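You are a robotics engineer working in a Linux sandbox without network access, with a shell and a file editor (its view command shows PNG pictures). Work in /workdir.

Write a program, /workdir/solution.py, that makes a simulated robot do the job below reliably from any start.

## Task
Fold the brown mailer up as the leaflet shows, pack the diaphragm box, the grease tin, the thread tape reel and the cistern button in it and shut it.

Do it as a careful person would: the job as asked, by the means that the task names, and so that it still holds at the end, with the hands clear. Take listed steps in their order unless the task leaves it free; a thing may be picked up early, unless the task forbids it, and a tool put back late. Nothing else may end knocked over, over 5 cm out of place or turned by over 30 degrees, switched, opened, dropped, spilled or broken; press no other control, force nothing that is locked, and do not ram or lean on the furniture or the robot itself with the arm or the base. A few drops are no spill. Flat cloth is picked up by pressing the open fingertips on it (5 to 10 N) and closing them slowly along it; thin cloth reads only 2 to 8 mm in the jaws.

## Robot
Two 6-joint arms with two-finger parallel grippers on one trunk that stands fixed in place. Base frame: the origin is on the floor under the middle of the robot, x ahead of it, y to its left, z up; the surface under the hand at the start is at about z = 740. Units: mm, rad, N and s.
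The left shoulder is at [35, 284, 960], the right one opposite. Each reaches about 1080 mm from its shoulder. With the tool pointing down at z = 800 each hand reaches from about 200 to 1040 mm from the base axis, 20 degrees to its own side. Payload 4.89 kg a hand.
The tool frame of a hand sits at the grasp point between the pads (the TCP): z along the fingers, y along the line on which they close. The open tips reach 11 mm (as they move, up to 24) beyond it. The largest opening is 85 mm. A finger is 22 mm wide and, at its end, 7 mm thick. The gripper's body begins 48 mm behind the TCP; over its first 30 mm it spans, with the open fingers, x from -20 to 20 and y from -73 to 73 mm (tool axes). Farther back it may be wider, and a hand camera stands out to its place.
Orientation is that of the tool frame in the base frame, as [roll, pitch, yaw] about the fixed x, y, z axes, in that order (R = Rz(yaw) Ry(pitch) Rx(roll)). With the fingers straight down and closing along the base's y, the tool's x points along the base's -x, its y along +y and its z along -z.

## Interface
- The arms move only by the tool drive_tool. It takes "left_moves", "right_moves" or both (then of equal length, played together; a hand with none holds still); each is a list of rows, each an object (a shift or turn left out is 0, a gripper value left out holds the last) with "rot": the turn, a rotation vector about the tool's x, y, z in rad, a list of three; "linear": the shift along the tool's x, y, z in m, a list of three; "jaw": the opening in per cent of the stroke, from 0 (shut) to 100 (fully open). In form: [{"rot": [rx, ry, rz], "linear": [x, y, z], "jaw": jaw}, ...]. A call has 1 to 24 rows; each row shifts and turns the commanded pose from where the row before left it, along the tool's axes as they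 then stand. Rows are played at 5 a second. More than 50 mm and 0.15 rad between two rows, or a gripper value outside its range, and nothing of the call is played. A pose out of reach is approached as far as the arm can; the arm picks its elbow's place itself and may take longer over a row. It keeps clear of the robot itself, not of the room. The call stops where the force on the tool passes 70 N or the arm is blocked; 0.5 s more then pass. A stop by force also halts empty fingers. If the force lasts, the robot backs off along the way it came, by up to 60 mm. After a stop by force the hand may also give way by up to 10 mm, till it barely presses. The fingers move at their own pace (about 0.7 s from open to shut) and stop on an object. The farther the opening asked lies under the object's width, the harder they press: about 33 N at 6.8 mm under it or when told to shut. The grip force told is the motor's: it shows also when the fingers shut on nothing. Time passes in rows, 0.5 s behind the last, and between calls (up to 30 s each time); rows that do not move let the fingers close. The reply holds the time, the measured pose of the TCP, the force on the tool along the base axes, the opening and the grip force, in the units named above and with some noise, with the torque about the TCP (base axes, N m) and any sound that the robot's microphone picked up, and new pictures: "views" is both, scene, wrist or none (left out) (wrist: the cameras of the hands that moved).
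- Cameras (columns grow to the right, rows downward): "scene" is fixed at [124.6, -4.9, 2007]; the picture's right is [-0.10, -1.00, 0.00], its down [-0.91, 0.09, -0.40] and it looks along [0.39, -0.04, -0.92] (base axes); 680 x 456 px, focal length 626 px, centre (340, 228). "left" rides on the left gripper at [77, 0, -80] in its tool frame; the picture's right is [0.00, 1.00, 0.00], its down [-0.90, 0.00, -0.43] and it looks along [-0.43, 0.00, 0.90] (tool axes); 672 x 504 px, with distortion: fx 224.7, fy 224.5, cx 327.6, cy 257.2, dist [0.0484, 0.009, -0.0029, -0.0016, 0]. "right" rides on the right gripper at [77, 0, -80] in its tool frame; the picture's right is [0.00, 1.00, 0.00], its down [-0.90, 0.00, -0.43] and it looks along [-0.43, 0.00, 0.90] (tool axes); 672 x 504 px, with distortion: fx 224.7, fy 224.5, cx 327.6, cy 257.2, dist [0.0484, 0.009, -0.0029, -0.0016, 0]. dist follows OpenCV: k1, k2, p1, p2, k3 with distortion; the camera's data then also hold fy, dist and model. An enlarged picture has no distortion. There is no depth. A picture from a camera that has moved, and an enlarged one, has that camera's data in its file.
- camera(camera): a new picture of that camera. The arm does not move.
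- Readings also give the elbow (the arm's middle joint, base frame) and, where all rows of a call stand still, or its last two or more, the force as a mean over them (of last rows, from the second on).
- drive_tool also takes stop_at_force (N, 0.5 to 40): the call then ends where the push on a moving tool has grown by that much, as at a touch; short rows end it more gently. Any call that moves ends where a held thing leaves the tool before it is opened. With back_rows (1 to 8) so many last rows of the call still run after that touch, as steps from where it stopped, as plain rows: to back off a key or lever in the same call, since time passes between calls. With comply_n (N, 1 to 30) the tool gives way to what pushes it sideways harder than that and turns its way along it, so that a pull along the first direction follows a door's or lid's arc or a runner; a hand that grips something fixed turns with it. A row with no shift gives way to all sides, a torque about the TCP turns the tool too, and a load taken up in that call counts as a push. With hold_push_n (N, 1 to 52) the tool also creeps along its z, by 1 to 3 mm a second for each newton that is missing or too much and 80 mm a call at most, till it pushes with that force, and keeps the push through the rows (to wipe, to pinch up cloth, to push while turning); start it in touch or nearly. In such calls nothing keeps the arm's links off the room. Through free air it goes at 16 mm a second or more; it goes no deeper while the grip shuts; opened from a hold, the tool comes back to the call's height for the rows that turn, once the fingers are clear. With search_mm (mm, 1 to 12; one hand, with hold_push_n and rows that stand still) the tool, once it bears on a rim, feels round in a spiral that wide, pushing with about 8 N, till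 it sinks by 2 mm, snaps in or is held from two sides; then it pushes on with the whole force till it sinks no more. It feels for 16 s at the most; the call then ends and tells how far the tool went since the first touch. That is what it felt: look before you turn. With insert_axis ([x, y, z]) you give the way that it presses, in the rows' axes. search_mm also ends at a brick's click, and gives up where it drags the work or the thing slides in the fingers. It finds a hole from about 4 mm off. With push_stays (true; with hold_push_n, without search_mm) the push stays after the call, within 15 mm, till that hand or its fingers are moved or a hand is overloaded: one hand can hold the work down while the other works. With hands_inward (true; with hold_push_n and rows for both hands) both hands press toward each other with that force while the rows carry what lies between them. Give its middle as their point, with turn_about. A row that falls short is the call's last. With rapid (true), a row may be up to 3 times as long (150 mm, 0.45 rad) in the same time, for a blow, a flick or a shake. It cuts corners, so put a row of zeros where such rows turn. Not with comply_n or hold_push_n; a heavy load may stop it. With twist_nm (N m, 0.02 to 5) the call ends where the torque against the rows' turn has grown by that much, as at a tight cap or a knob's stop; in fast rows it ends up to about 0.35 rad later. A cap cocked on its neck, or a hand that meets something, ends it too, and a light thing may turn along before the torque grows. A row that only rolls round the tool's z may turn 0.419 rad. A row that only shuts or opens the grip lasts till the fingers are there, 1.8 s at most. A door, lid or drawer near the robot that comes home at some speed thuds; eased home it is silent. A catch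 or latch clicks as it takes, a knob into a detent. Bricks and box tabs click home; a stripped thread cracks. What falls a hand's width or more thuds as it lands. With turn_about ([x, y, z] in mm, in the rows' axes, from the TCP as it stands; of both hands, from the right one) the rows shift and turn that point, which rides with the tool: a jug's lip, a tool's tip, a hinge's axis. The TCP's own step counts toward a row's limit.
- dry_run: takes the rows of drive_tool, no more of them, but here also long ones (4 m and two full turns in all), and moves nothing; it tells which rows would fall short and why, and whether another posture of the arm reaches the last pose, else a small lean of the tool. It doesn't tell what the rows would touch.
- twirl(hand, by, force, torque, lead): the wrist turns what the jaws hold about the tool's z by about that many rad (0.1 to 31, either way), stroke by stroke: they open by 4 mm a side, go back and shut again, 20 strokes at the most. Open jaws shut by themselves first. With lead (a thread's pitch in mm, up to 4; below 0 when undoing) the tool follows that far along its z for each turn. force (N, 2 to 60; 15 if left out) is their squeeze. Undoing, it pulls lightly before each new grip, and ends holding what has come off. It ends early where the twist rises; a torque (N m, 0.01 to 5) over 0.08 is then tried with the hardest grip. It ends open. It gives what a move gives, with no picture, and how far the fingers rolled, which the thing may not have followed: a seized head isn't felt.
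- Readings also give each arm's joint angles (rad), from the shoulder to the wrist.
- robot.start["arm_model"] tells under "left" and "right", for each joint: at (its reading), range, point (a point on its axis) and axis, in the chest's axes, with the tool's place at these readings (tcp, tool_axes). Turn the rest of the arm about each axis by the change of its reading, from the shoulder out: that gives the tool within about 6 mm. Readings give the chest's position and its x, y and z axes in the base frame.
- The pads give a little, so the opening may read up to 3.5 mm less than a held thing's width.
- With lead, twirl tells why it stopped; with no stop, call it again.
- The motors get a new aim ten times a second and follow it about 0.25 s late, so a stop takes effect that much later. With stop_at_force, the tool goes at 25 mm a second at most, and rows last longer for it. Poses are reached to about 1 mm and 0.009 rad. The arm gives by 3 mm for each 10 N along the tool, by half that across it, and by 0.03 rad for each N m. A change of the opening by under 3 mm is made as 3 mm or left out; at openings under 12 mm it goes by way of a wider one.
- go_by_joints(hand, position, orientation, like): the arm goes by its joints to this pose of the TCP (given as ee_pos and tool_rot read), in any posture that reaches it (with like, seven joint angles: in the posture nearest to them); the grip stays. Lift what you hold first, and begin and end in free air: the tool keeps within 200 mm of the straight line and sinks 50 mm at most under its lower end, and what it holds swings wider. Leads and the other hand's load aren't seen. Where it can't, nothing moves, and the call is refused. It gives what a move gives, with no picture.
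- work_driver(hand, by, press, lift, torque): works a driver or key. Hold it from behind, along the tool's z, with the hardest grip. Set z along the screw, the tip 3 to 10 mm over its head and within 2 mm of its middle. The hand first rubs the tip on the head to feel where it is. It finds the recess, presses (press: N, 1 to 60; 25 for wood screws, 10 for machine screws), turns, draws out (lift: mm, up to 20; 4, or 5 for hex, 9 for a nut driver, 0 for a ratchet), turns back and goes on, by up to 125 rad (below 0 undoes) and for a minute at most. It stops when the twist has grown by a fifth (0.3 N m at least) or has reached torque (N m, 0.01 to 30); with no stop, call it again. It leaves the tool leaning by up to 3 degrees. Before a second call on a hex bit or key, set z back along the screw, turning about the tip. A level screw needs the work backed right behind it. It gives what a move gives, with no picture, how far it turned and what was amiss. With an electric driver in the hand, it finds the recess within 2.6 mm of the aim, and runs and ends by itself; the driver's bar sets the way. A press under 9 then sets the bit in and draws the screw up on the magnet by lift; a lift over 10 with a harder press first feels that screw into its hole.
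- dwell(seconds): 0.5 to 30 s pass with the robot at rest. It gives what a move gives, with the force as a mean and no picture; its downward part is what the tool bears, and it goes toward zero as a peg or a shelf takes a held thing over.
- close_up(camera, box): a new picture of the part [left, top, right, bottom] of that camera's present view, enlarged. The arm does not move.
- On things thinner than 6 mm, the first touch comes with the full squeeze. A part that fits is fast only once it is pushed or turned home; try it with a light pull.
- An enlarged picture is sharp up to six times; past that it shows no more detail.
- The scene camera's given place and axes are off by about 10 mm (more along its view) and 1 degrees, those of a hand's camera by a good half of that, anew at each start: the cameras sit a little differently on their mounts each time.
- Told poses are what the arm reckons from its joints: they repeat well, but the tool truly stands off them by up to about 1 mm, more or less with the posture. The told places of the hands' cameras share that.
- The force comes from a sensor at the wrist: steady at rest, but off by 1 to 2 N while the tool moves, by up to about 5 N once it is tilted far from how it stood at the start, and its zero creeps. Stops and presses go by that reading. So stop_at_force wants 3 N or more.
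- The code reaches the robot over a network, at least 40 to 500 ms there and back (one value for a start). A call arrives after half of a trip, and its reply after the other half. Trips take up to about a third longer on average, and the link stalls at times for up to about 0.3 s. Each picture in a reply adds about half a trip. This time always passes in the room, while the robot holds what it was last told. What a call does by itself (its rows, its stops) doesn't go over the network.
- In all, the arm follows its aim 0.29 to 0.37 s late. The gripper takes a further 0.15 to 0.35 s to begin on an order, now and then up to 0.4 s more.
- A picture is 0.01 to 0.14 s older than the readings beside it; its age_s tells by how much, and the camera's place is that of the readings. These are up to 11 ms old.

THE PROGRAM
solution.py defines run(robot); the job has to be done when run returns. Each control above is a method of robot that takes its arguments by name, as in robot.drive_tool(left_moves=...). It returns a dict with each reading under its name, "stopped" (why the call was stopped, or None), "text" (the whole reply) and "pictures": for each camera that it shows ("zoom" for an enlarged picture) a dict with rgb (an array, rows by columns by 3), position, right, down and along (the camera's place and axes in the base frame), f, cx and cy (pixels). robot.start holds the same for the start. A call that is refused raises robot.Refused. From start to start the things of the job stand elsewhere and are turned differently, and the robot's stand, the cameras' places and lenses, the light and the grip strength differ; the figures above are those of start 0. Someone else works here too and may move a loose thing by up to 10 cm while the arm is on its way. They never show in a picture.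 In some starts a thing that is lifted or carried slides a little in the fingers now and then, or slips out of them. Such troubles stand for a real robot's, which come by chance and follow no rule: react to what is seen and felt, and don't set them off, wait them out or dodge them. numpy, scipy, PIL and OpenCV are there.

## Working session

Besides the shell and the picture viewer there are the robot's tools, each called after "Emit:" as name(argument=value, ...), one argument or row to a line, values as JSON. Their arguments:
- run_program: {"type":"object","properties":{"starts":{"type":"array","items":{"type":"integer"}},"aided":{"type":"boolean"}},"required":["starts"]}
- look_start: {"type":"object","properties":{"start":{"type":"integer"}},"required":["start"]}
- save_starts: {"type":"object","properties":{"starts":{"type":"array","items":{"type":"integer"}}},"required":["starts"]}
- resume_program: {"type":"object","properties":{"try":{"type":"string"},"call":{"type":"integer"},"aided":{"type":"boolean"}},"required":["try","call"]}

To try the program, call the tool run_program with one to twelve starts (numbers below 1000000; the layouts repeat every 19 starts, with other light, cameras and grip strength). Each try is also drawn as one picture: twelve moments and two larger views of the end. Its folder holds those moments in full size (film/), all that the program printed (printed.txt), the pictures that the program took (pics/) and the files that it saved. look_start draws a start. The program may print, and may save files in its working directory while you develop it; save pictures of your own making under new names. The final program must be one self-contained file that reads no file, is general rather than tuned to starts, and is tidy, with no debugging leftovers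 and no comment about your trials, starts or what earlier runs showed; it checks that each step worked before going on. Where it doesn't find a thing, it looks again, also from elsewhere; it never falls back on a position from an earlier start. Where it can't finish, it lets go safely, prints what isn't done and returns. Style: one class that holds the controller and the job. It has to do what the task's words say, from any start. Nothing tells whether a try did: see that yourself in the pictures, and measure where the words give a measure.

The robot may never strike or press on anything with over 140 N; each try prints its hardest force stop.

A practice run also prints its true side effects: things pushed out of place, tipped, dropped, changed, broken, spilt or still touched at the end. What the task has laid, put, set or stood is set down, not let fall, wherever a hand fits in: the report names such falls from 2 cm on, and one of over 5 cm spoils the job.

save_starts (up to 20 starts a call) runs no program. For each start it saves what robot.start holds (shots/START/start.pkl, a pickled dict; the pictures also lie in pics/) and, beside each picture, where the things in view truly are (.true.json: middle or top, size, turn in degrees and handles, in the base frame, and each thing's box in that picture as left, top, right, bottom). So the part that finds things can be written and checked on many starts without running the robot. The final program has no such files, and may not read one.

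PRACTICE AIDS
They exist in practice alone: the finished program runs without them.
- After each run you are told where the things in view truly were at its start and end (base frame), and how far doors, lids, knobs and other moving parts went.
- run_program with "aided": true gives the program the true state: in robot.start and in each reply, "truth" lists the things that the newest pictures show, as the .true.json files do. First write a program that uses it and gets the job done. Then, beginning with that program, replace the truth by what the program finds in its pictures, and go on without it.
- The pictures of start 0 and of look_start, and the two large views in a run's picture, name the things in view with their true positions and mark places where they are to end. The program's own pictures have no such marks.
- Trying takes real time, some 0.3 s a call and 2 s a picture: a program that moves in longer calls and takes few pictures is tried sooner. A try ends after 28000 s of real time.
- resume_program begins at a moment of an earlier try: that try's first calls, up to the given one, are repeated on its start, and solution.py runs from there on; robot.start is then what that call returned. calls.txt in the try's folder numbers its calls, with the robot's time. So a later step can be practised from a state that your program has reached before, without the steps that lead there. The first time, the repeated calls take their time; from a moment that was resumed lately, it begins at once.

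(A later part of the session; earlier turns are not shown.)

Emit:
run_program(
  starts=[97,114,115,116,117,120,121,122,124,127,129,130],
  aided=true,
)

```text
start 97: the program ran to its end; ended at 710 s after 344 calls; force stops 0; side effects: none; picture: runs/055_start97/film.png
truly, at the start (base frame, mm): brown mailer middle [567.0, 23.0, 741.0], turned -58.0 degrees; diaphragm box middle [640.0, 393.0, 749.0], turned -18.0 degrees; brown mailer inside top [570.0, 25.0, 743.0], turned -58.0 degrees; grease tin middle [547.0, 288.0, 749.0], turned 73.0 degrees; thread tape reel middle [582.0, -389.0, 748.0], turned 57.0 degrees; cistern button middle [696.0, -296.0, 749.0], turned 82.0 degrees; brown mailer left back ear middle [574.0, 162.0, 741.0], turned to 0.0 degrees (shut 90.0, open 0.0); brown mailer left inner wall middle [476.0, 168.0, 741.0], turned to 0.0 degrees (shut 90.0, open 0.0); brown mailer left wall top middle [491.0, 146.0, 741.0], turned to 0.0 degrees (shut 90.0, open 0.0); brown mailer left lid wing middle [652.0, 192.0, 741.0], turned to 0.0 degrees (shut 90.0, open 0.0); brown mailer left outer wall middle [505.0, 122.0, 741.0], turned to -0.0 degrees (shut 90.0, open 0.0); brown mailer right inner wall middle [658.0, -123.0, 741.0], turned to 0.0 degrees (shut 90.0, open 0.0); brown mailer right front ear middle [560.0, -116.0, 741.0], turned to -0.0 degrees (shut 90.0, open 0.0); brown mailer right wall top middle [644.0, -100.0, 741.0], turned to 0.0 degrees (shut 90.0, open 0.0); brown mailer left front ear middle [439.0, 78.0, 741.0], turned to -0.0 degrees (shut 90.0, open 0.0); brown mailer back wall middle [636.0, 65.0, 741.0], turned to -0.0 degrees (shut 90.0, open 0.0)
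truly, at the end (base frame, mm): brown mailer inside top [517.0, 57.0, 743.0], turned -90.0 degrees; brown mailer left wall top middle [514.0, 147.0, 789.0], turned to 90.6 degrees (shut 90.0, open 0.0); brown mailer right wall top middle [512.0, -33.0, 790.0], turned to 90.1 degrees (shut 90.0, open 0.0); brown mailer left outer wall middle [514.0, 151.0, 766.0], turned to 89.4 degrees (shut 90.0, open 0.0); brown mailer right outer wall middle [512.0, -36.0, 766.0], turned to 89.4 degrees (shut 90.0, open 0.0); brown mailer left lid wing middle [513.0, 135.0, 772.0], turned to 102.9 degrees (shut 90.0, open 0.0); brown mailer left inner wall middle [514.0, 144.0, 766.0], turned to 88.6 degrees (shut 90.0, open 0.0); brown mailer right lid wing middle [512.0, -24.0, 771.0], turned to 94.5 degrees (shut 90.0, open 0.0); brown mailer right inner wall middle [512.0, -29.0, 766.0], turned to 89.1 degrees (shut 90.0, open 0.0); brown mailer lid middle [514.0, 57.0, 789.0], turned to 89.7 degrees (shut 90.0, open 0.0); brown mailer tuck flap middle [459.0, 57.0, 767.0], turned to 89.8 degrees (shut 90.0, open 0.0); brown mailer front wall middle [456.0, 58.0, 765.0], turned to 89.2 degrees (shut 90.0, open 0.0); brown mailer back wall middle [569.0, 57.0, 766.0], turned to 91.3 degrees (shut 90.0, open 0.0)
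truly, parts that move: brown mailer left back ear turns from 90 (shut) to 0 (open) degrees: 0 at the start, -77.8 to 159.1 on the way, 89.5 at the end; brown mailer left inner wall turns from 90 (shut) to 0 (open) degrees: 0 at the start, 0 to 108.8 on the way, 88.6 at the end; brown mailer left wall top turns from 90 (shut) to 0 (open) degrees: 0 at the start, -0.7 to 99 on the way, 90.6 at the end; brown mailer left lid wing turns from 90 (shut) to 0 (open) degrees: 0 at the start, -35.6 to 172 on the way, 102.9 at the end; brown mailer left outer wall turns from 90 (shut) to 0 (open) degrees: -0 at the start, -0.1 to 90.6 on the way, 89.4 at the end; brown mailer right inner wall turns from 90 (shut) to 0 (open) degrees: 0 at the start, 0 to 109.3 on the way, 89.1 at the end; brown mailer right front ear turns from 90 (shut) to 0 (open) degrees: -0 at the start, -78.9 to 160.8 on the way, 89.5 at the end; brown mailer right wall top turns from 90 (shut) to 0 (open) degrees: 0 at the start, 0 to 98.8 on the way, 90.1 at the end
The mailer is folded, packed and shut.

start 114: the program ran to its end; ended at 793 s after 371 calls; force stops 0; side effects: none; picture: runs/055_start114/film.png
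truly, at the start (base frame, mm): brown mailer middle [535.0, 37.0, 741.0], turned -104.0 degrees; diaphragm box middle [437.0, 273.0, 749.0], turned 145.0 degrees; brown mailer inside top [539.0, 36.0, 743.0], turned -104.0 degrees; grease tin middle [745.0, 180.0, 749.0], turned -62.0 degrees; thread tape reel middle [576.0, -262.0, 748.0], turned -103.0 degrees; cistern button middle [686.0, -256.0, 749.0], turned -88.0 degrees; brown mailer left wall top middle [570.0, 177.0, 741.0], turned to 0.0 degrees (shut 90.0, open 0.0); brown mailer left outer wall middle [563.0, 151.0, 741.0], turned to 0.0 degrees (shut 90.0, open 0.0); brown mailer left front ear middle [485.0, 167.0, 741.0], turned to -0.0 degrees (shut 90.0, open 0.0); brown mailer left inner wall middle [576.0, 203.0, 741.0], turned to 0.0 degrees (shut 90.0, open 0.0); brown mailer right lid wing middle [667.0, -99.0, 741.0], turned to 0.0 degrees (shut 90.0, open 0.0); brown mailer left back ear middle [639.0, 129.0, 741.0], turned to 0.0 degrees (shut 90.0, open 0.0); brown mailer right back ear middle [584.0, -93.0, 741.0], turned to 0.0 degrees (shut 90.0, open 0.0); brown mailer front wall middle [457.0, 56.0, 741.0], turned to 0.0 degrees (shut 90.0, open 0.0); brown mailer right inner wall middle [493.0, -130.0, 741.0], turned to 0.0 degrees (shut 90.0, open 0.0); brown mailer right wall top middle [500.0, -104.0, 741.0], turned to 0.0 degrees (shut 90.0, open 0.0)
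truly, at the end (base frame, mm): brown mailer middle [464.0, 34.0, 741.0], turned -91.0 degrees; brown mailer inside top [468.0, 34.0, 743.0], turned -91.0 degrees; brown mailer right wall top middle [463.0, -56.0, 790.0], turned to 89.9 degrees (shut 90.0, open 0.0); brown mailer left wall top middle [466.0, 124.0, 789.0], turned to 90.9 degrees (shut 90.0, open 0.0); brown mailer right outer wall middle [463.0, -60.0, 766.0], turned to 89.4 degrees (shut 90.0, open 0.0); brown mailer left outer wall middle [466.0, 127.0, 766.0], turned to 89.4 degrees (shut 90.0, open 0.0); brown mailer right lid wing middle [462.0, -47.0, 771.0], turned to 95.2 degrees (shut 90.0, open 0.0); brown mailer right inner wall middle [463.0, -53.0, 766.0], turned to 89.2 degrees (shut 90.0, open 0.0); brown mailer left lid wing middle [465.0, 112.0, 772.0], turned to 102.9 degrees (shut 90.0, open 0.0); brown mailer left inner wall middle [466.0, 120.0, 766.0], turned to 88.2 degrees (shut 90.0, open 0.0); brown mailer lid middle [465.0, 34.0, 788.0], turned to 89.7 degrees (shut 90.0, open 0.0); brown mailer tuck flap middle [410.0, 34.0, 767.0], turned to 89.8 degrees (shut 90.0, open 0.0); brown mailer front wall middle [407.0, 35.0, 765.0], turned to 89.0 degrees (shut 90.0, open 0.0); brown mailer back wall middle [520.0, 33.0, 766.0], turned to 91.4 degrees (shut 90.0, open 0.0)
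truly, parts that move: brown mailer left wall top turns from 90 (shut) to 0 (open) degrees: 0 at the start, -0.6 to 99.1 on the way, 90.9 at the end; brown mailer left outer wall turns from 90 (shut) to 0 (open) degrees: 0 at the start, -0.1 to 90.6 on the way, 89.4 at the end; brown mailer left front ear turns from 90 (shut) to 0 (open) degrees: -0 at the start, -78.9 to 159.2 on the way, 89.5 at the end; brown mailer left inner wall turns from 90 (shut) to 0 (open) degrees: 0 at the start, 0 to 109.5 on the way, 88.2 at the end; brown mailer right lid wing turns from 90 (shut) to 0 (open) degrees: 0 at the start, -35.9 to 172 on the way, 95.2 at the end; brown mailer left back ear turns from 90 (shut) to 0 (open) degrees: 0 at the start, -78 to 159.1 on the way, 89.5 at the end; brown mailer right back ear turns from 90 (shut) to 0 (open) degrees: 0 at the start, -78 to 158.1 on the way, 89.5 at the end; brown mailer front wall turns from 90 (shut) to 0 (open) degrees: 0 at the start, -3.1 to 161.3 on the way, 89 at the end
The mailer is folded, packed and shut.

start 115: the program ran to its end; ended at 916 s after 398 calls; force stops 0; side effects: none; picture: runs/055_start115/film.png
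truly, at the start (base frame, mm): brown mailer middle [685.0, -229.0, 741.0], turned -106.0 degrees; diaphragm box middle [701.0, 196.0, 749.0], turned 27.0 degrees; brown mailer inside top [689.0, -230.0, 743.0], turned -106.0 degrees; grease tin middle [916.0, -53.0, 749.0], turned -158.0 degrees; thread tape reel middle [690.0, -480.0, 748.0], turned -83.0 degrees; cistern button middle [772.0, -492.0, 749.0], turned 54.0 degrees; brown mailer right front ear middle [578.0, -317.0, 741.0], turned to -0.0 degrees (shut 90.0, open 0.0); brown mailer left front ear middle [640.0, -97.0, 741.0], turned to -0.0 degrees (shut 90.0, open 0.0); brown mailer left inner wall middle [731.0, -63.0, 741.0], turned to 0.0 degrees (shut 90.0, open 0.0); brown mailer right inner wall middle [638.0, -394.0, 741.0], turned to 0.0 degrees (shut 90.0, open 0.0); brown mailer right wall top middle [646.0, -368.0, 741.0], turned to 0.0 degrees (shut 90.0, open 0.0); brown mailer right outer wall middle [653.0, -342.0, 741.0], turned to -0.0 degrees (shut 90.0, open 0.0); brown mailer left wall top middle [724.0, -89.0, 741.0], turned to 0.0 degrees (shut 90.0, open 0.0); brown mailer front wall middle [608.0, -207.0, 741.0], turned to 0.0 degrees (shut 90.0, open 0.0); brown mailer left outer wall middle [717.0, -116.0, 741.0], turned to -0.0 degrees (shut 90.0, open 0.0); brown mailer right back ear middle [730.0, -360.0, 741.0], turned to 0.0 degrees (shut 90.0, open 0.0)
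truly, at the end (base frame, mm): brown mailer middle [666.0, 43.0, 741.0], turned -92.0 degrees; brown mailer right wall top middle [663.0, -47.0, 790.0], turned to 89.9 degrees (shut 90.0, open 0.0); brown mailer left wall top middle [669.0, 133.0, 790.0], turned to 90.5 degrees (shut 90.0, open 0.0); brown mailer right outer wall middle [663.0, -50.0, 766.0], turned to 89.4 degrees (shut 90.0, open 0.0); brown mailer left outer wall middle [669.0, 137.0, 766.0], turned to 89.4 degrees (shut 90.0, open 0.0); brown mailer right lid wing middle [662.0, -37.0, 771.0], turned to 95.2 degrees (shut 90.0, open 0.0); brown mailer right inner wall middle [663.0, -43.0, 766.0], turned to 89.3 degrees (shut 90.0, open 0.0); brown mailer left inner wall middle [669.0, 129.0, 766.0], turned to 88.7 degrees (shut 90.0, open 0.0); brown mailer left lid wing middle [667.0, 121.0, 771.0], turned to 102.9 degrees (shut 90.0, open 0.0); brown mailer lid middle [666.0, 43.0, 788.0], turned to 90.1 degrees (shut 90.0, open 0.0); brown mailer tuck flap middle [612.0, 45.0, 766.0], turned to 89.5 degrees (shut 90.0, open 0.0); brown mailer front wall middle [609.0, 45.0, 765.0], turned to 89.0 degrees (shut 90.0, open 0.0); brown mailer back wall middle [722.0, 41.0, 766.0], turned to 91.5 degrees (shut 90.0, open 0.0)
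truly, parts that move: brown mailer right front ear turns from 90 (shut) to 0 (open) degrees: -0 at the start, -78.9 to 159.8 on the way, 89.5 at the end; brown mailer left front ear turns from 90 (shut) to 0 (open) degrees: -0 at the start, -78.9 to 158.9 on the way, 89.5 at the end; brown mailer left inner wall turns from 90 (shut) to 0 (open) degrees: 0 at the start, 0 to 102.1 on the way, 88.7 at the end; brown mailer right inner wall turns from 90 (shut) to 0 (open) degrees: 0 at the start, 0 to 109.3 on the way, 89.3 at the end; brown mailer right wall top turns from 90 (shut) to 0 (open) degrees: 0 at the start, 0 to 99 on the way, 89.9 at the end; brown mailer right outer wall turns from 90 (shut) to 0 (open) degrees: -0 at the start, -0 to 90.6 on the way, 89.4 at the end; brown mailer left wall top turns from 90 (shut) to 0 (open) degrees: 0 at the start, -0.6 to 99 on the way, 90.5 at the end; brown mailer front wall turns from 90 (shut) to 0 (open) degrees: 0 at the start, -3 to 160.9 on the way, 89 at the end
The mailer is folded, packed and shut.

start 116: the program ran to its end; ended at 663 s after 352 calls; force stops 0; side effects: none; picture: runs/055_start116/film.png
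truly, at the start (base frame, mm): brown mailer middle [567.0, 23.0, 741.0], turned -58.0 degrees; diaphragm box middle [640.0, 393.0, 749.0], turned -18.0 degrees; brown mailer inside top [570.0, 25.0, 743.0], turned -58.0 degrees; grease tin middle [547.0, 288.0, 749.0], turned 73.0 degrees; thread tape reel middle [582.0, -389.0, 748.0], turned 57.0 degrees; cistern button middle [696.0, -296.0, 749.0], turned 82.0 degrees; brown mailer left lid wing middle [652.0, 192.0, 741.0], turned to 0.0 degrees (shut 90.0, open 0.0); brown mailer right inner wall middle [658.0, -123.0, 741.0], turned to 0.0 degrees (shut 90.0, open 0.0); brown mailer left back ear middle [574.0, 162.0, 741.0], turned to 0.0 degrees (shut 90.0, open 0.0); brown mailer right wall top middle [644.0, -100.0, 741.0], turned to 0.0 degrees (shut 90.0, open 0.0); brown mailer right front ear middle [560.0, -116.0, 741.0], turned to -0.0 degrees (shut 90.0, open 0.0); brown mailer right outer wall middle [629.0, -77.0, 741.0], turned to -0.0 degrees (shut 90.0, open 0.0); brown mailer left inner wall middle [476.0, 168.0, 741.0], turned to 0.0 degrees (shut 90.0, open 0.0); brown mailer left wall top middle [491.0, 146.0, 741.0], turned to 0.0 degrees (shut 90.0, open 0.0); brown mailer left outer wall middle [505.0, 122.0, 741.0], turned to -0.0 degrees (shut 90.0, open 0.0); brown mailer lid middle [702.0, 107.0, 741.0], turned to -0.0 degrees (shut 90.0, open 0.0)
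truly, at the end (base frame, mm): brown mailer inside top [515.0, 46.0, 743.0], turned -90.0 degrees; brown mailer left wall top middle [512.0, 136.0, 790.0], turned to 90.5 degrees (shut 90.0, open 0.0); brown mailer right wall top middle [511.0, -44.0, 790.0], turned to 90.2 degrees (shut 90.0, open 0.0); brown mailer left outer wall middle [512.0, 140.0, 766.0], turned to 89.4 degrees (shut 90.0, open 0.0); brown mailer right outer wall middle [511.0, -48.0, 766.0], turned to 89.4 degrees (shut 90.0, open 0.0); brown mailer right lid wing middle [510.0, -35.0, 771.0], turned to 93.5 degrees (shut 90.0, open 0.0); brown mailer left lid wing middle [511.0, 124.0, 772.0], turned to 102.8 degrees (shut 90.0, open 0.0); brown mailer left inner wall middle [512.0, 132.0, 766.0], turned to 88.7 degrees (shut 90.0, open 0.0); brown mailer right inner wall middle [511.0, -40.0, 766.0], turned to 88.9 degrees (shut 90.0, open 0.0); brown mailer lid middle [512.0, 46.0, 789.0], turned to 89.5 degrees (shut 90.0, open 0.0); brown mailer tuck flap middle [458.0, 46.0, 767.0], turned to 90.0 degrees (shut 90.0, open 0.0); brown mailer front wall middle [455.0, 46.0, 765.0], turned to 89.1 degrees (shut 90.0, open 0.0); brown mailer back wall middle [567.0, 46.0, 766.0], turned to 91.4 degrees (shut 90.0, open 0.0)
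truly, parts that move: brown mailer left lid wing turns from 90 (shut) to 0 (open) degrees: 0 at the start, -35.5 to 172 on the way, 102.8 at the end; brown mailer right inner wall turns from 90 (shut) to 0 (open) degrees: 0 at the start, 0 to 109 on the way, 88.9 at the end; brown mailer left back ear turns from 90 (shut) to 0 (open) degrees: 0 at the start, -78.1 to 156.2 on the way, 89.5 at the end; brown mailer right wall top turns from 90 (shut) to 0 (open) degrees: 0 at the start, -0.1 to 98.7 on the way, 90.2 at the end; brown mailer right front ear turns from 90 (shut) to 0 (open) degrees: -0 at the start, -78.9 to 162 on the way, 89.5 at the end; brown mailer right outer wall turns from 90 (shut) to 0 (open) degrees: -0 at the start, -0.1 to 90.6 on the way, 89.4 at the end; brown mailer left inner wall turns from 90 (shut) to 0 (open) degrees: 0 at the start, 0 to 109.5 on the way, 88.7 at the end; brown mailer left wall top turns from 90 (shut) to 0 (open) degrees: 0 at the start, -0.5 to 99.1 on the way, 90.5 at the end
The mailer is folded, packed and shut.

start 117: the program ran to its end; ended at 723 s after 378 calls; force stops 0; side effects: none; picture: runs/055_start117/film.png
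truly, at the start (base frame, mm): brown mailer middle [759.0, 26.0, 741.0], turned -12.0 degrees; diaphragm box middle [674.0, 349.0, 749.0], turned 34.0 degrees; brown mailer inside top [760.0, 29.0, 743.0], turned -12.0 degrees; grease tin middle [535.0, 202.0, 749.0], turned 34.0 degrees; thread tape reel middle [602.0, -330.0, 748.0], turned 131.0 degrees; cistern button middle [882.0, -295.0, 749.0], turned 41.0 degrees; brown mailer left lid wing middle [695.0, 204.0, 741.0], turned to 0.0 degrees (shut 90.0, open 0.0); brown mailer tuck flap middle [808.0, 255.0, 741.0], turned to 0.0 degrees (shut 90.0, open 0.0); brown mailer left front ear middle [631.0, -29.0, 741.0], turned to -0.0 degrees (shut 90.0, open 0.0); brown mailer left back ear middle [664.0, 127.0, 741.0], turned to 0.0 degrees (shut 90.0, open 0.0); brown mailer lid middle [792.0, 182.0, 741.0], turned to -0.0 degrees (shut 90.0, open 0.0); brown mailer front wall middle [743.0, -53.0, 741.0], turned to 0.0 degrees (shut 90.0, open 0.0); brown mailer back wall middle [776.0, 104.0, 741.0], turned to -0.0 degrees (shut 90.0, open 0.0); brown mailer left inner wall middle [591.0, 61.0, 741.0], turned to 0.0 degrees (shut 90.0, open 0.0); brown mailer left wall top middle [618.0, 55.0, 741.0], turned to 0.0 degrees (shut 90.0, open 0.0); brown mailer left outer wall middle [644.0, 50.0, 741.0], turned to -0.0 degrees (shut 90.0, open 0.0)
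truly, at the end (base frame, mm): brown mailer right wall top middle [558.0, -40.0, 790.0], turned to 90.6 degrees (shut 90.0, open 0.0); brown mailer left wall top middle [564.0, 140.0, 789.0], turned to 91.6 degrees (shut 90.0, open 0.0); brown mailer right outer wall middle [558.0, -43.0, 766.0], turned to 89.4 degrees (shut 90.0, open 0.0); brown mailer left outer wall middle [564.0, 144.0, 766.0], turned to 89.4 degrees (shut 90.0, open 0.0); brown mailer right lid wing middle [558.0, -31.0, 770.0], turned to 93.4 degrees (shut 90.0, open 0.0); brown mailer right inner wall middle [558.0, -36.0, 766.0], turned to 88.6 degrees (shut 90.0, open 0.0); brown mailer left inner wall middle [564.0, 137.0, 766.0], turned to 87.5 degrees (shut 90.0, open 0.0); brown mailer lid middle [561.0, 50.0, 788.0], turned to 90.8 degrees (shut 90.0, open 0.0); brown mailer tuck flap middle [507.0, 52.0, 765.0], turned to 88.7 degrees (shut 90.0, open 0.0); brown mailer front wall middle [504.0, 52.0, 765.0], turned to 89.3 degrees (shut 90.0, open 0.0); brown mailer back wall middle [617.0, 49.0, 766.0], turned to 91.2 degrees (shut 90.0, open 0.0)
truly, parts that move: brown mailer left lid wing turns from 90 (shut) to 0 (open) degrees: 0 at the start, -35.2 to 172 on the way, 102.8 at the end; brown mailer tuck flap turns from 90 (shut) to 0 (open) degrees: 0 at the start, 0 to 118.7 on the way, 88.7 at the end; brown mailer left front ear turns from 90 (shut) to 0 (open) degrees: -0 at the start, -78.9 to 160 on the way, 89.5 at the end; brown mailer left back ear turns from 90 (shut) to 0 (open) degrees: 0 at the start, -76.6 to 157.6 on the way, 89.5 at the end; brown mailer lid turns from 90 (shut) to 0 (open) degrees: -0 at the start, -0.9 to 90.8 on the way, 90.8 at the end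; brown mailer front wall turns from 90 (shut) to 0 (open) degrees: 0 at the start, -2.8 to 161 on the way, 89.3 at the end; brown mailer back wall turns from 90 (shut) to 0 (open) degrees: -0 at the start, -0.2 to 161.7 on the way, 91.2 at the end; brown mailer left inner wall turns from 90 (shut) to 0 (open) degrees: 0 at the start, 0 to 109 on the way, 87.5 at the end
The mailer is folded, packed and shut.

start 120: the program ran to its end; ended at 767 s after 386 calls; force stops 0; side effects: none; picture: runs/055_start120/film.png
truly, at the start (base frame, mm): brown mailer middle [659.0, 110.0, 741.0], turned -76.0 degrees; diaphragm box middle [833.0, 322.0, 749.0], turned -34.0 degrees; brown mailer inside top [663.0, 111.0, 743.0], turned -76.0 degrees; grease tin middle [541.0, 469.0, 749.0], turned -89.0 degrees; thread tape reel middle [588.0, -285.0, 748.0], turned -179.0 degrees; cistern button middle [568.0, -124.0, 749.0], turned 110.0 degrees; brown mailer left inner wall middle [617.0, 277.0, 741.0], turned to 0.0 degrees (shut 90.0, open 0.0); brown mailer left wall top middle [623.0, 251.0, 741.0], turned to 0.0 degrees (shut 90.0, open 0.0); brown mailer left front ear middle [554.0, 202.0, 741.0], turned to -0.0 degrees (shut 90.0, open 0.0); brown mailer left outer wall middle [630.0, 224.0, 741.0], turned to -0.0 degrees (shut 90.0, open 0.0); brown mailer left back ear middle [708.0, 241.0, 741.0], turned to 0.0 degrees (shut 90.0, open 0.0); brown mailer right front ear middle [610.0, -20.0, 741.0], turned to -0.0 degrees (shut 90.0, open 0.0); brown mailer right inner wall middle [701.0, -56.0, 741.0], turned to 0.0 degrees (shut 90.0, open 0.0); brown mailer left lid wing middle [791.0, 246.0, 741.0], turned to 0.0 degrees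 (shut 90.0, open 0.0); brown mailer right wall top middle [695.0, -30.0, 741.0], turned to 0.0 degrees (shut 90.0, open 0.0); brown mailer front wall middle [581.0, 90.0, 741.0], turned to 0.0 degrees (shut 90.0, open 0.0)
truly, at the end (base frame, mm): brown mailer right wall top middle [568.0, -44.0, 790.0], turned to 90.2 degrees (shut 90.0, open 0.0); brown mailer left wall top middle [570.0, 136.0, 790.0], turned to 90.4 degrees (shut 90.0, open 0.0); brown mailer right outer wall middle [568.0, -47.0, 766.0], turned to 89.4 degrees (shut 90.0, open 0.0); brown mailer left outer wall middle [570.0, 140.0, 766.0], turned to 89.4 degrees (shut 90.0, open 0.0); brown mailer right lid wing middle [567.0, -35.0, 771.0], turned to 93.6 degrees (shut 90.0, open 0.0); brown mailer right inner wall middle [568.0, -40.0, 766.0], turned to 89.0 degrees (shut 90.0, open 0.0); brown mailer left inner wall middle [570.0, 133.0, 766.0], turned to 88.7 degrees (shut 90.0, open 0.0); brown mailer left lid wing middle [569.0, 124.0, 771.0], turned to 102.8 degrees (shut 90.0, open 0.0); brown mailer lid middle [570.0, 46.0, 788.0], turned to 90.2 degrees (shut 90.0, open 0.0); brown mailer tuck flap middle [515.0, 47.0, 766.0], turned to 89.4 degrees (shut 90.0, open 0.0); brown mailer front wall middle [512.0, 47.0, 765.0], turned to 89.0 degrees (shut 90.0, open 0.0); brown mailer back wall middle [625.0, 46.0, 766.0], turned to 91.4 degrees (shut 90.0, open 0.0)
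truly, parts that move: brown mailer left inner wall turns from 90 (shut) to 0 (open) degrees: 0 at the start, 0 to 109.7 on the way, 88.7 at the end; brown mailer left wall top turns from 90 (shut) to 0 (open) degrees: 0 at the start, -0.6 to 99.2 on the way, 90.4 at the end; brown mailer left front ear turns from 90 (shut) to 0 (open) degrees: -0 at the start, -78.9 to 159.6 on the way, 89.5 at the end; brown mailer left outer wall turns from 90 (shut) to 0 (open) degrees: -0 at the start, -0 to 90.5 on the way, 89.4 at the end; brown mailer left back ear turns from 90 (shut) to 0 (open) degrees: 0 at the start, -76.3 to 158.1 on the way, 89.5 at the end; brown mailer right front ear turns from 90 (shut) to 0 (open) degrees: -0 at the start, -78.9 to 160 on the way, 89.5 at the end; brown mailer right inner wall turns from 90 (shut) to 0 (open) degrees: 0 at the start, 0 to 108.8 on the way, 89 at the end; brown mailer left lid wing turns from 90 (shut) to 0 (open) degrees: 0 at the start, -35 to 172 on the way, 102.8 at the end
Packing the grease tin: stopped in row 11 (left hand): the held thing left the tool; the commanded pose is now the measured one
The mailer is folded, packed and shut.

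start 121: the program ran to its end; ended at 821 s after 416 calls; force stops 0; side effects: none; picture: runs/055_start121/film.png
truly, at the start (base frame, mm): brown mailer middle [725.0, 99.0, 741.0], turned -115.0 degrees; diaphragm box middle [891.0, 319.0, 749.0], turned -107.0 degrees; brown mailer inside top [729.0, 98.0, 743.0], turned -115.0 degrees; grease tin middle [655.0, 376.0, 749.0], turned -29.0 degrees; thread tape reel middle [688.0, -238.0, 748.0], turned 136.0 degrees; cistern button middle [563.0, -119.0, 749.0], turned -100.0 degrees; brown mailer right inner wall middle [652.0, -56.0, 741.0], turned to 0.0 degrees (shut 90.0, open 0.0); brown mailer right wall top middle [664.0, -32.0, 741.0], turned to 0.0 degrees (shut 90.0, open 0.0); brown mailer right back ear middle [748.0, -38.0, 741.0], turned to 0.0 degrees (shut 90.0, open 0.0); brown mailer right outer wall middle [675.0, -7.0, 741.0], turned to -0.0 degrees (shut 90.0, open 0.0); brown mailer right lid wing middle [829.0, -59.0, 741.0], turned to 0.0 degrees (shut 90.0, open 0.0); brown mailer right front ear middle [605.0, 29.0, 741.0], turned to -0.0 degrees (shut 90.0, open 0.0); brown mailer left front ear middle [701.0, 236.0, 741.0], turned to -0.0 degrees (shut 90.0, open 0.0); brown mailer front wall middle [652.0, 133.0, 741.0], turned to 0.0 degrees (shut 90.0, open 0.0); brown mailer left outer wall middle [775.0, 206.0, 741.0], turned to -0.0 degrees (shut 90.0, open 0.0); brown mailer back wall middle [798.0, 65.0, 741.0], turned to -0.0 degrees (shut 90.0, open 0.0)
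truly, at the end (base frame, mm): brown mailer right wall top middle [609.0, -38.0, 790.0], turned to 90.3 degrees (shut 90.0, open 0.0); brown mailer left wall top middle [618.0, 142.0, 790.0], turned to 90.1 degrees (shut 90.0, open 0.0); brown mailer right outer wall middle [609.0, -42.0, 766.0], turned to 89.4 degrees (shut 90.0, open 0.0); brown mailer left outer wall middle [618.0, 145.0, 766.0], turned to 89.4 degrees (shut 90.0, open 0.0); brown mailer right lid wing middle [609.0, -29.0, 771.0], turned to 94.4 degrees (shut 90.0, open 0.0); brown mailer right inner wall middle [610.0, -35.0, 766.0], turned to 88.9 degrees (shut 90.0, open 0.0); brown mailer left lid wing middle [616.0, 130.0, 772.0], turned to 103.0 degrees (shut 90.0, open 0.0); brown mailer left inner wall middle [618.0, 138.0, 766.0], turned to 89.0 degrees (shut 90.0, open 0.0); brown mailer lid middle [614.0, 52.0, 788.0], turned to 89.5 degrees (shut 90.0, open 0.0); brown mailer tuck flap middle [560.0, 54.0, 767.0], turned to 90.0 degrees (shut 90.0, open 0.0); brown mailer front wall middle [557.0, 54.0, 765.0], turned to 88.9 degrees (shut 90.0, open 0.0); brown mailer back wall middle [669.0, 49.0, 766.0], turned to 91.5 degrees (shut 90.0, open 0.0)
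truly, parts that move: brown mailer right inner wall turns from 90 (shut) to 0 (open) degrees: 0 at the start, 0 to 110.4 on the way, 88.9 at the end; brown mailer right wall top turns from 90 (shut) to 0 (open) degrees: 0 at the start, 0 to 98.4 on the way, 90.3 at the end; brown mailer right back ear turns from 90 (shut) to 0 (open) degrees: 0 at the start, -77.6 to 157.6 on the way, 89.5 at the end; brown mailer right outer wall turns from 90 (shut) to 0 (open) degrees: -0 at the start, -0 to 90.6 on the way, 89.4 at the end; brown mailer right lid wing turns from 90 (shut) to 0 (open) degrees: 0 at the start, -35.6 to 172 on the way, 94.4 at the end; brown mailer right front ear turns from 90 (shut) to 0 (open) degrees: -0 at the start, -78.9 to 161.3 on the way, 89.5 at the end; brown mailer left front ear turns from 90 (shut) to 0 (open) degrees: -0 at the start, -78.9 to 160.2 on the way, 89.5 at the end; brown mailer front wall turns from 90 (shut) to 0 (open) degrees: 0 at the start, -2.8 to 160.9 on the way, 88.9 at the end
Setting the diaphragm box aside: stopped in row 13 (left hand): the held thing left the tool; the commanded pose is now the measured one
Packing the thread tape reel: stopped in row 5 (right hand): the held thing left the tool; the commanded pose is now the measured one
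The mailer is folded, packed and shut.

start 122: the program ran to its end; ended at 838 s after 417 calls; force stops 0; side effects: none; picture: runs/055_start122/film.png
truly, at the start (base frame, mm): brown mailer middle [778.0, -122.0, 741.0], turned 77.0 degrees; diaphragm box middle [996.0, 332.0, 749.0], turned -126.0 degrees; brown mailer inside top [774.0, -121.0, 743.0], turned 77.0 degrees; grease tin middle [792.0, 180.0, 749.0], turned 65.0 degrees; thread tape reel middle [644.0, -346.0, 748.0], turned 117.0 degrees; cistern button middle [813.0, -383.0, 749.0], turned 97.0 degrees; brown mailer left inner wall middle [740.0, -289.0, 741.0], turned to 0.0 degrees (shut 90.0, open 0.0); brown mailer left wall top middle [746.0, -263.0, 741.0], turned to 0.0 degrees (shut 90.0, open 0.0); brown mailer left outer wall middle [752.0, -237.0, 741.0], turned to -0.0 degrees (shut 90.0, open 0.0); brown mailer left back ear middle [675.0, -216.0, 741.0], turned to 0.0 degrees (shut 90.0, open 0.0); brown mailer left front ear middle [830.0, -251.0, 741.0], turned to -0.0 degrees (shut 90.0, open 0.0); brown mailer left lid wing middle [599.0, -183.0, 741.0], turned to 0.0 degrees (shut 90.0, open 0.0); brown mailer back wall middle [699.0, -104.0, 741.0], turned to -0.0 degrees (shut 90.0, open 0.0); brown mailer front wall middle [856.0, -140.0, 741.0], turned to 0.0 degrees (shut 90.0, open 0.0); brown mailer lid middle [623.0, -86.0, 741.0], turned to -0.0 degrees (shut 90.0, open 0.0); brown mailer right lid wing middle [643.0, 11.0, 741.0], turned to 0.0 degrees (shut 90.0, open 0.0)
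truly, at the end (base frame, mm): brown mailer left wall top middle [667.0, 142.0, 789.0], turned to 91.6 degrees (shut 90.0, open 0.0); brown mailer right wall top middle [663.0, -38.0, 789.0], turned to 91.2 degrees (shut 90.0, open 0.0); brown mailer left outer wall middle [667.0, 146.0, 766.0], turned to 89.4 degrees (shut 90.0, open 0.0); brown mailer right outer wall middle [662.0, -41.0, 766.0], turned to 89.4 degrees (shut 90.0, open 0.0); brown mailer right lid wing middle [662.0, -28.0, 771.0], turned to 94.8 degrees (shut 90.0, open 0.0); brown mailer left lid wing middle [666.0, 130.0, 772.0], turned to 103.0 degrees (shut 90.0, open 0.0); brown mailer left inner wall middle [667.0, 139.0, 766.0], turned to 87.6 degrees (shut 90.0, open 0.0); brown mailer right inner wall middle [663.0, -34.0, 766.0], turned to 87.9 degrees (shut 90.0, open 0.0); brown mailer lid middle [665.0, 52.0, 788.0], turned to 89.8 degrees (shut 90.0, open 0.0); brown mailer tuck flap middle [611.0, 53.0, 767.0], turned to 89.7 degrees (shut 90.0, open 0.0); brown mailer front wall middle [608.0, 54.0, 765.0], turned to 89.1 degrees (shut 90.0, open 0.0); brown mailer back wall middle [721.0, 51.0, 766.0], turned to 91.4 degrees (shut 90.0, open 0.0)
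truly, parts that move: brown mailer left inner wall turns from 90 (shut) to 0 (open) degrees: 0 at the start, 0 to 109.3 on the way, 87.6 at the end; brown mailer left wall top turns from 90 (shut) to 0 (open) degrees: 0 at the start, -0.5 to 99.3 on the way, 91.6 at the end; brown mailer left outer wall turns from 90 (shut) to 0 (open) degrees: -0 at the start, -0.3 to 90.6 on the way, 89.4 at the end; brown mailer left back ear turns from 90 (shut) to 0 (open) degrees: 0 at the start, -77 to 156 on the way, 89.5 at the end; brown mailer left front ear turns from 90 (shut) to 0 (open) degrees: -0 at the start, -77.3 to 160 on the way, 89.5 at the end; brown mailer left lid wing turns from 90 (shut) to 0 (open) degrees: 0 at the start, -35.4 to 172 on the way, 103 at the end; brown mailer back wall turns from 90 (shut) to 0 (open) degrees: -0 at the start, -0.2 to 161.8 on the way, 91.4 at the end; brown mailer front wall turns from 90 (shut) to 0 (open) degrees: 0 at the start, -3 to 160.3 on the way, 89.1 at the end
The mailer is folded, packed and shut.

start 124: the program ran to its end; ended at 850 s after 402 calls; force stops 0; side effects: none; picture: runs/055_start124/film.png
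truly, at the start (base frame, mm): brown mailer middle [763.0, 157.0, 741.0], turned 75.0 degrees; diaphragm box middle [764.0, 400.0, 749.0], turned -170.0 degrees; brown mailer inside top [760.0, 158.0, 743.0], turned 75.0 degrees; grease tin middle [657.0, 478.0, 749.0], turned -129.0 degrees; thread tape reel middle [571.0, -207.0, 748.0], turned 131.0 degrees; cistern button middle [787.0, -137.0, 749.0], turned 175.0 degrees; brown mailer right lid wing middle [634.0, 295.0, 741.0], turned to 0.0 degrees (shut 90.0, open 0.0); brown mailer tuck flap middle [537.0, 219.0, 741.0], turned to -0.0 degrees (shut 90.0, open 0.0); brown mailer lid middle [610.0, 199.0, 741.0], turned to -0.0 degrees (shut 90.0, open 0.0); brown mailer right back ear middle [717.0, 289.0, 741.0], turned to 0.0 degrees (shut 90.0, open 0.0); brown mailer back wall middle [686.0, 179.0, 741.0], turned to -0.0 degrees (shut 90.0, open 0.0); brown mailer left inner wall middle [718.0, -8.0, 741.0], turned to 0.0 degrees (shut 90.0, open 0.0); brown mailer left lid wing middle [582.0, 104.0, 741.0], turned to 0.0 degrees (shut 90.0, open 0.0); brown mailer right outer wall middle [794.0, 271.0, 741.0], turned to -0.0 degrees (shut 90.0, open 0.0); brown mailer right wall top middle [801.0, 297.0, 741.0], turned to 0.0 degrees (shut 90.0, open 0.0); brown mailer left back ear middle [657.0, 68.0, 741.0], turned to 0.0 degrees (shut 90.0, open 0.0)
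truly, at the end (base frame, mm): brown mailer middle [615.0, 51.0, 741.0], turned -91.0 degrees; brown mailer left wall top middle [617.0, 141.0, 790.0], turned to 90.1 degrees (shut 90.0, open 0.0); brown mailer right wall top middle [614.0, -40.0, 790.0], turned to 89.9 degrees (shut 90.0, open 0.0); brown mailer left outer wall middle [617.0, 144.0, 766.0], turned to 89.4 degrees (shut 90.0, open 0.0); brown mailer right outer wall middle [614.0, -43.0, 766.0], turned to 89.4 degrees (shut 90.0, open 0.0); brown mailer right lid wing middle [613.0, -30.0, 771.0], turned to 94.9 degrees (shut 90.0, open 0.0); brown mailer left inner wall middle [617.0, 137.0, 766.0], turned to 89.0 degrees (shut 90.0, open 0.0); brown mailer left lid wing middle [616.0, 129.0, 771.0], turned to 103.1 degrees (shut 90.0, open 0.0); brown mailer right inner wall middle [614.0, -36.0, 766.0], turned to 89.3 degrees (shut 90.0, open 0.0); brown mailer lid middle [616.0, 51.0, 788.0], turned to 90.0 degrees (shut 90.0, open 0.0); brown mailer tuck flap middle [561.0, 51.0, 766.0], turned to 89.5 degrees (shut 90.0, open 0.0); brown mailer front wall middle [558.0, 52.0, 765.0], turned to 89.0 degrees (shut 90.0, open 0.0); brown mailer back wall middle [671.0, 50.0, 766.0], turned to 91.4 degrees (shut 90.0, open 0.0)
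truly, parts that move: brown mailer right lid wing turns from 90 (shut) to 0 (open) degrees: 0 at the start, -35.8 to 172 on the way, 94.9 at the end; brown mailer tuck flap turns from 90 (shut) to 0 (open) degrees: -0 at the start, -0 to 118.7 on the way, 89.5 at the end; brown mailer lid turns from 90 (shut) to 0 (open) degrees: -0 at the start, -1 to 90 on the way, 90 at the end; brown mailer right back ear turns from 90 (shut) to 0 (open) degrees: 0 at the start, -76.7 to 156.2 on the way, 89.5 at the end; brown mailer back wall turns from 90 (shut) to 0 (open) degrees: -0 at the start, -0.2 to 161.7 on the way, 91.4 at the end; brown mailer left inner wall turns from 90 (shut) to 0 (open) degrees: 0 at the start, 0 to 109.1 on the way, 89 at the end; brown mailer left lid wing turns from 90 (shut) to 0 (open) degrees: 0 at the start, -35.5 to 172 on the way, 103.1 at the end; brown mailer right outer wall turns from 90 (shut) to 0 (open) degrees: -0 at the start, -0 to 90.6 on the way, 89.4 at the end
The mailer is folded, packed and shut.

start 127: the program ran to its end; ended at 767 s after 388 calls; force stops 0; side effects: none; picture: runs/055_start127/film.png
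truly, at the start (base frame, mm): brown mailer middle [744.0, 148.0, 741.0], turned 90.0 degrees; diaphragm box middle [572.0, 350.0, 749.0], turned 135.0 degrees; brown mailer inside top [740.0, 148.0, 743.0], turned 90.0 degrees; grease tin middle [652.0, 369.0, 749.0], turned -75.0 degrees; thread tape reel middle [592.0, -140.0, 748.0], turned -53.0 degrees; cistern button middle [607.0, -253.0, 749.0], turned 26.0 degrees; brown mailer right lid wing middle [583.0, 247.0, 741.0], turned to 0.0 degrees (shut 90.0, open 0.0); brown mailer right back ear middle [665.0, 263.0, 741.0], turned to 0.0 degrees (shut 90.0, open 0.0); brown mailer left inner wall middle [744.0, -24.0, 741.0], turned to 0.0 degrees (shut 90.0, open 0.0); brown mailer tuck flap middle [510.0, 149.0, 741.0], turned to 0.0 degrees (shut 90.0, open 0.0); brown mailer lid middle [585.0, 148.0, 741.0], turned to -0.0 degrees (shut 90.0, open 0.0); brown mailer left back ear middle [665.0, 34.0, 741.0], turned to 0.0 degrees (shut 90.0, open 0.0); brown mailer left wall top middle [744.0, 3.0, 741.0], turned to 0.0 degrees (shut 90.0, open 0.0); brown mailer left lid wing middle [583.0, 49.0, 741.0], turned to 0.0 degrees (shut 90.0, open 0.0); brown mailer right inner wall middle [745.0, 320.0, 741.0], turned to 0.0 degrees (shut 90.0, open 0.0); brown mailer left outer wall middle [744.0, 31.0, 741.0], turned to -0.0 degrees (shut 90.0, open 0.0)
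truly, at the end (base frame, mm): brown mailer middle [565.0, 52.0, 741.0], turned -91.0 degrees; brown mailer inside top [569.0, 52.0, 743.0], turned -91.0 degrees; brown mailer right wall top middle [564.0, -39.0, 790.0], turned to 90.0 degrees (shut 90.0, open 0.0); brown mailer left wall top middle [567.0, 142.0, 790.0], turned to 89.9 degrees (shut 90.0, open 0.0); brown mailer right outer wall middle [563.0, -42.0, 766.0], turned to 89.4 degrees (shut 90.0, open 0.0); brown mailer left outer wall middle [568.0, 145.0, 766.0], turned to 89.4 degrees (shut 90.0, open 0.0); brown mailer right lid wing middle [563.0, -29.0, 771.0], turned to 93.9 degrees (shut 90.0, open 0.0); brown mailer right inner wall middle [564.0, -35.0, 766.0], turned to 89.1 degrees (shut 90.0, open 0.0); brown mailer left inner wall middle [567.0, 138.0, 766.0], turned to 89.3 degrees (shut 90.0, open 0.0); brown mailer left lid wing middle [566.0, 130.0, 771.0], turned to 102.9 degrees (shut 90.0, open 0.0); brown mailer lid middle [566.0, 52.0, 788.0], turned to 90.3 degrees (shut 90.0, open 0.0); brown mailer tuck flap middle [512.0, 53.0, 766.0], turned to 89.2 degrees (shut 90.0, open 0.0); brown mailer front wall middle [509.0, 53.0, 765.0], turned to 89.0 degrees (shut 90.0, open 0.0); brown mailer back wall middle [621.0, 50.0, 766.0], turned to 91.5 degrees (shut 90.0, open 0.0)
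truly, parts that move: brown mailer right lid wing turns from 90 (shut) to 0 (open) degrees: 0 at the start, -35.9 to 172 on the way, 93.9 at the end; brown mailer right back ear turns from 90 (shut) to 0 (open) degrees: 0 at the start, -77.1 to 156.5 on the way, 89.5 at the end; brown mailer left inner wall turns from 90 (shut) to 0 (open) degrees: 0 at the start, -1.1 to 109.7 on the way, 89.3 at the end; brown mailer tuck flap turns from 90 (shut) to 0 (open) degrees: 0 at the start, 0 to 118.7 on the way, 89.2 at the end; brown mailer lid turns from 90 (shut) to 0 (open) degrees: -0 at the start, -0.4 to 90.3 on the way, 90.3 at the end; brown mailer left back ear turns from 90 (shut) to 0 (open) degrees: 0 at the start, -77.1 to 158.3 on the way, 89.5 at the end; brown mailer left wall top turns from 90 (shut) to 0 (open) degrees: 0 at the start, -0.9 to 99.2 on the way, 89.9 at the end; brown mailer left lid wing turns from 90 (shut) to 0 (open) degrees: 0 at the start, -35.5 to 172 on the way, 102.9 at the end
The mailer is folded, packed and shut.

start 129: the program ran to its end; ended at 715 s after 370 calls; force stops 0; side effects: none; picture: runs/055_start129/film.png
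truly, at the start (base frame, mm): brown mailer middle [652.0, 53.0, 741.0], turned 45.0 degrees; diaphragm box middle [588.0, 404.0, 749.0], turned -43.0 degrees; brown mailer inside top [649.0, 56.0, 743.0], turned 45.0 degrees; grease tin middle [767.0, 320.0, 749.0], turned -39.0 degrees; thread tape reel middle [736.0, -323.0, 748.0], turned -17.0 degrees; cistern button middle [745.0, -129.0, 749.0], turned 138.0 degrees; brown mailer left inner wall middle [531.0, -69.0, 741.0], turned to 0.0 degrees (shut 90.0, open 0.0); brown mailer left wall top middle [550.0, -50.0, 741.0], turned to 0.0 degrees (shut 90.0, open 0.0); brown mailer left front ear middle [628.0, -84.0, 741.0], turned to -0.0 degrees (shut 90.0, open 0.0); brown mailer left outer wall middle [569.0, -31.0, 741.0], turned to 0.0 degrees (shut 90.0, open 0.0); brown mailer left back ear middle [515.0, 27.0, 741.0], turned to 0.0 degrees (shut 90.0, open 0.0); brown mailer front wall middle [709.0, -3.0, 741.0], turned to 0.0 degrees (shut 90.0, open 0.0); brown mailer right lid wing middle [606.0, 237.0, 741.0], turned to 0.0 degrees (shut 90.0, open 0.0); brown mailer left lid wing middle [467.0, 96.0, 741.0], turned to 0.0 degrees (shut 90.0, open 0.0); brown mailer back wall middle [594.0, 110.0, 741.0], turned to -0.0 degrees (shut 90.0, open 0.0); brown mailer tuck flap middle [485.0, 218.0, 741.0], turned to 0.0 degrees (shut 90.0, open 0.0)
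truly, at the end (base frame, mm): brown mailer middle [562.0, 53.0, 741.0], turned -91.0 degrees; brown mailer right wall top middle [559.0, -38.0, 790.0], turned to 90.1 degrees (shut 90.0, open 0.0); brown mailer left wall top middle [564.0, 143.0, 790.0], turned to 90.1 degrees (shut 90.0, open 0.0); brown mailer right outer wall middle [559.0, -41.0, 766.0], turned to 89.4 degrees (shut 90.0, open 0.0); brown mailer left outer wall middle [564.0, 146.0, 766.0], turned to 89.4 degrees (shut 90.0, open 0.0); brown mailer right lid wing middle [558.0, -29.0, 771.0], turned to 92.8 degrees (shut 90.0, open 0.0); brown mailer right inner wall middle [559.0, -34.0, 766.0], turned to 89.1 degrees (shut 90.0, open 0.0); brown mailer left inner wall middle [564.0, 139.0, 766.0], turned to 89.1 degrees (shut 90.0, open 0.0); brown mailer left lid wing middle [563.0, 131.0, 771.0], turned to 102.8 degrees (shut 90.0, open 0.0); brown mailer lid middle [562.0, 52.0, 788.0], turned to 90.0 degrees (shut 90.0, open 0.0); brown mailer tuck flap middle [508.0, 54.0, 766.0], turned to 89.5 degrees (shut 90.0, open 0.0); brown mailer front wall middle [505.0, 54.0, 765.0], turned to 89.0 degrees (shut 90.0, open 0.0); brown mailer back wall middle [617.0, 51.0, 766.0], turned to 91.4 degrees (shut 90.0, open 0.0)
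truly, parts that move: brown mailer left inner wall turns from 90 (shut) to 0 (open) degrees: 0 at the start, 0 to 109.7 on the way, 89.1 at the end; brown mailer left wall top turns from 90 (shut) to 0 (open) degrees: 0 at the start, -0.6 to 99.1 on the way, 90.1 at the end; brown mailer left front ear turns from 90 (shut) to 0 (open) degrees: -0 at the start, -78.9 to 161.8 on the way, 89.5 at the end; brown mailer left outer wall turns from 90 (shut) to 0 (open) degrees: 0 at the start, -0.1 to 90.6 on the way, 89.4 at the end; brown mailer left back ear turns from 90 (shut) to 0 (open) degrees: 0 at the start, -76.6 to 156 on the way, 89.5 at the end; brown mailer front wall turns from 90 (shut) to 0 (open) degrees: 0 at the start, -2.6 to 161.2 on the way, 89 at the end; brown mailer right lid wing turns from 90 (shut) to 0 (open) degrees: 0 at the start, -35.6 to 172 on the way, 92.8 at the end; brown mailer left lid wing turns from 90 (shut) to 0 (open) degrees: 0 at the start, -35.3 to 172 on the way, 102.8 at the end
The mailer is folded, packed and shut.

start 130: the program ran to its end; ended at 827 s after 397 calls; force stops 0; side effects: none; picture: runs/055_start130/film.png
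truly, at the start (base frame, mm): brown mailer middle [668.0, 69.0, 741.0], turned 153.0 degrees; diaphragm box middle [744.0, 221.0, 749.0], turned 110.0 degrees; brown mailer inside top [666.0, 66.0, 743.0], turned 153.0 degrees; grease tin middle [604.0, 350.0, 749.0], turned -111.0 degrees; thread tape reel middle [786.0, -165.0, 748.0], turned 9.0 degrees; cistern button middle [688.0, -311.0, 749.0], turned 122.0 degrees; brown mailer left lid wing middle [684.0, -120.0, 741.0], turned to 0.0 degrees (shut 90.0, open 0.0); brown mailer tuck flap middle [562.0, -140.0, 741.0], turned to 0.0 degrees (shut 90.0, open 0.0); brown mailer lid middle [596.0, -73.0, 741.0], turned to -0.0 degrees (shut 90.0, open 0.0); brown mailer left back ear middle [735.0, -53.0, 741.0], turned to 0.0 degrees (shut 90.0, open 0.0); brown mailer right front ear middle [602.0, 191.0, 741.0], turned to -0.0 degrees (shut 90.0, open 0.0); brown mailer front wall middle [704.0, 141.0, 741.0], turned to 0.0 degrees (shut 90.0, open 0.0); brown mailer back wall middle [632.0, -3.0, 741.0], turned to -0.0 degrees (shut 90.0, open 0.0); brown mailer right lid wing middle [507.0, -30.0, 741.0], turned to 0.0 degrees (shut 90.0, open 0.0); brown mailer left outer wall middle [773.0, 16.0, 741.0], turned to -0.0 degrees (shut 90.0, open 0.0); brown mailer left wall top middle [798.0, 4.0, 741.0], turned to 0.0 degrees (shut 90.0, open 0.0)
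truly, at the end (base frame, mm): brown mailer middle [515.0, 57.0, 741.0], turned -91.0 degrees; brown mailer inside top [519.0, 57.0, 743.0], turned -91.0 degrees; brown mailer right wall top middle [513.0, -33.0, 790.0], turned to 89.4 degrees (shut 90.0, open 0.0); brown mailer left wall top middle [517.0, 148.0, 789.0], turned to 91.8 degrees (shut 90.0, open 0.0); brown mailer right outer wall middle [513.0, -36.0, 766.0], turned to 89.4 degrees (shut 90.0, open 0.0); brown mailer left outer wall middle [517.0, 151.0, 766.0], turned to 89.4 degrees (shut 90.0, open 0.0); brown mailer right lid wing middle [513.0, -23.0, 771.0], turned to 94.8 degrees (shut 90.0, open 0.0); brown mailer right inner wall middle [514.0, -29.0, 766.0], turned to 89.7 degrees (shut 90.0, open 0.0); brown mailer left lid wing middle [516.0, 135.0, 771.0], turned to 102.9 degrees (shut 90.0, open 0.0); brown mailer left inner wall middle [517.0, 144.0, 766.0], turned to 87.3 degrees (shut 90.0, open 0.0); brown mailer lid middle [515.0, 57.0, 788.0], turned to 89.8 degrees (shut 90.0, open 0.0); brown mailer tuck flap middle [461.0, 58.0, 766.0], turned to 89.7 degrees (shut 90.0, open 0.0); brown mailer front wall middle [458.0, 58.0, 765.0], turned to 89.0 degrees (shut 90.0, open 0.0); brown mailer back wall middle [571.0, 56.0, 766.0], turned to 91.5 degrees (shut 90.0, open 0.0)
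truly, parts that move: brown mailer left lid wing turns from 90 (shut) to 0 (open) degrees: 0 at the start, -35.1 to 172 on the way, 102.9 at the end; brown mailer tuck flap turns from 90 (shut) to 0 (open) degrees: 0 at the start, 0 to 118.7 on the way, 89.7 at the end; brown mailer lid turns from 90 (shut) to 0 (open) degrees: -0 at the start, -0.5 to 89.8 on the way, 89.8 at the end; brown mailer left back ear turns from 90 (shut) to 0 (open) degrees: 0 at the start, -76.8 to 158.6 on the way, 89.5 at the end; brown mailer right front ear turns from 90 (shut) to 0 (open) degrees: -0 at the start, -78.9 to 160.1 on the way, 89.5 at the end; brown mailer front wall turns from 90 (shut) to 0 (open) degrees: 0 at the start, -2.8 to 161.2 on the way, 89 at the end; brown mailer back wall turns from 90 (shut) to 0 (open) degrees: -0 at the start, -0.1 to 161.8 on the way, 91.5 at the end; brown mailer right lid wing turns from 90 (shut) to 0 (open) degrees: 0 at the start, -35.6 to 172 on the way, 94.8 at the end
The mailer is folded, packed and shut.
```

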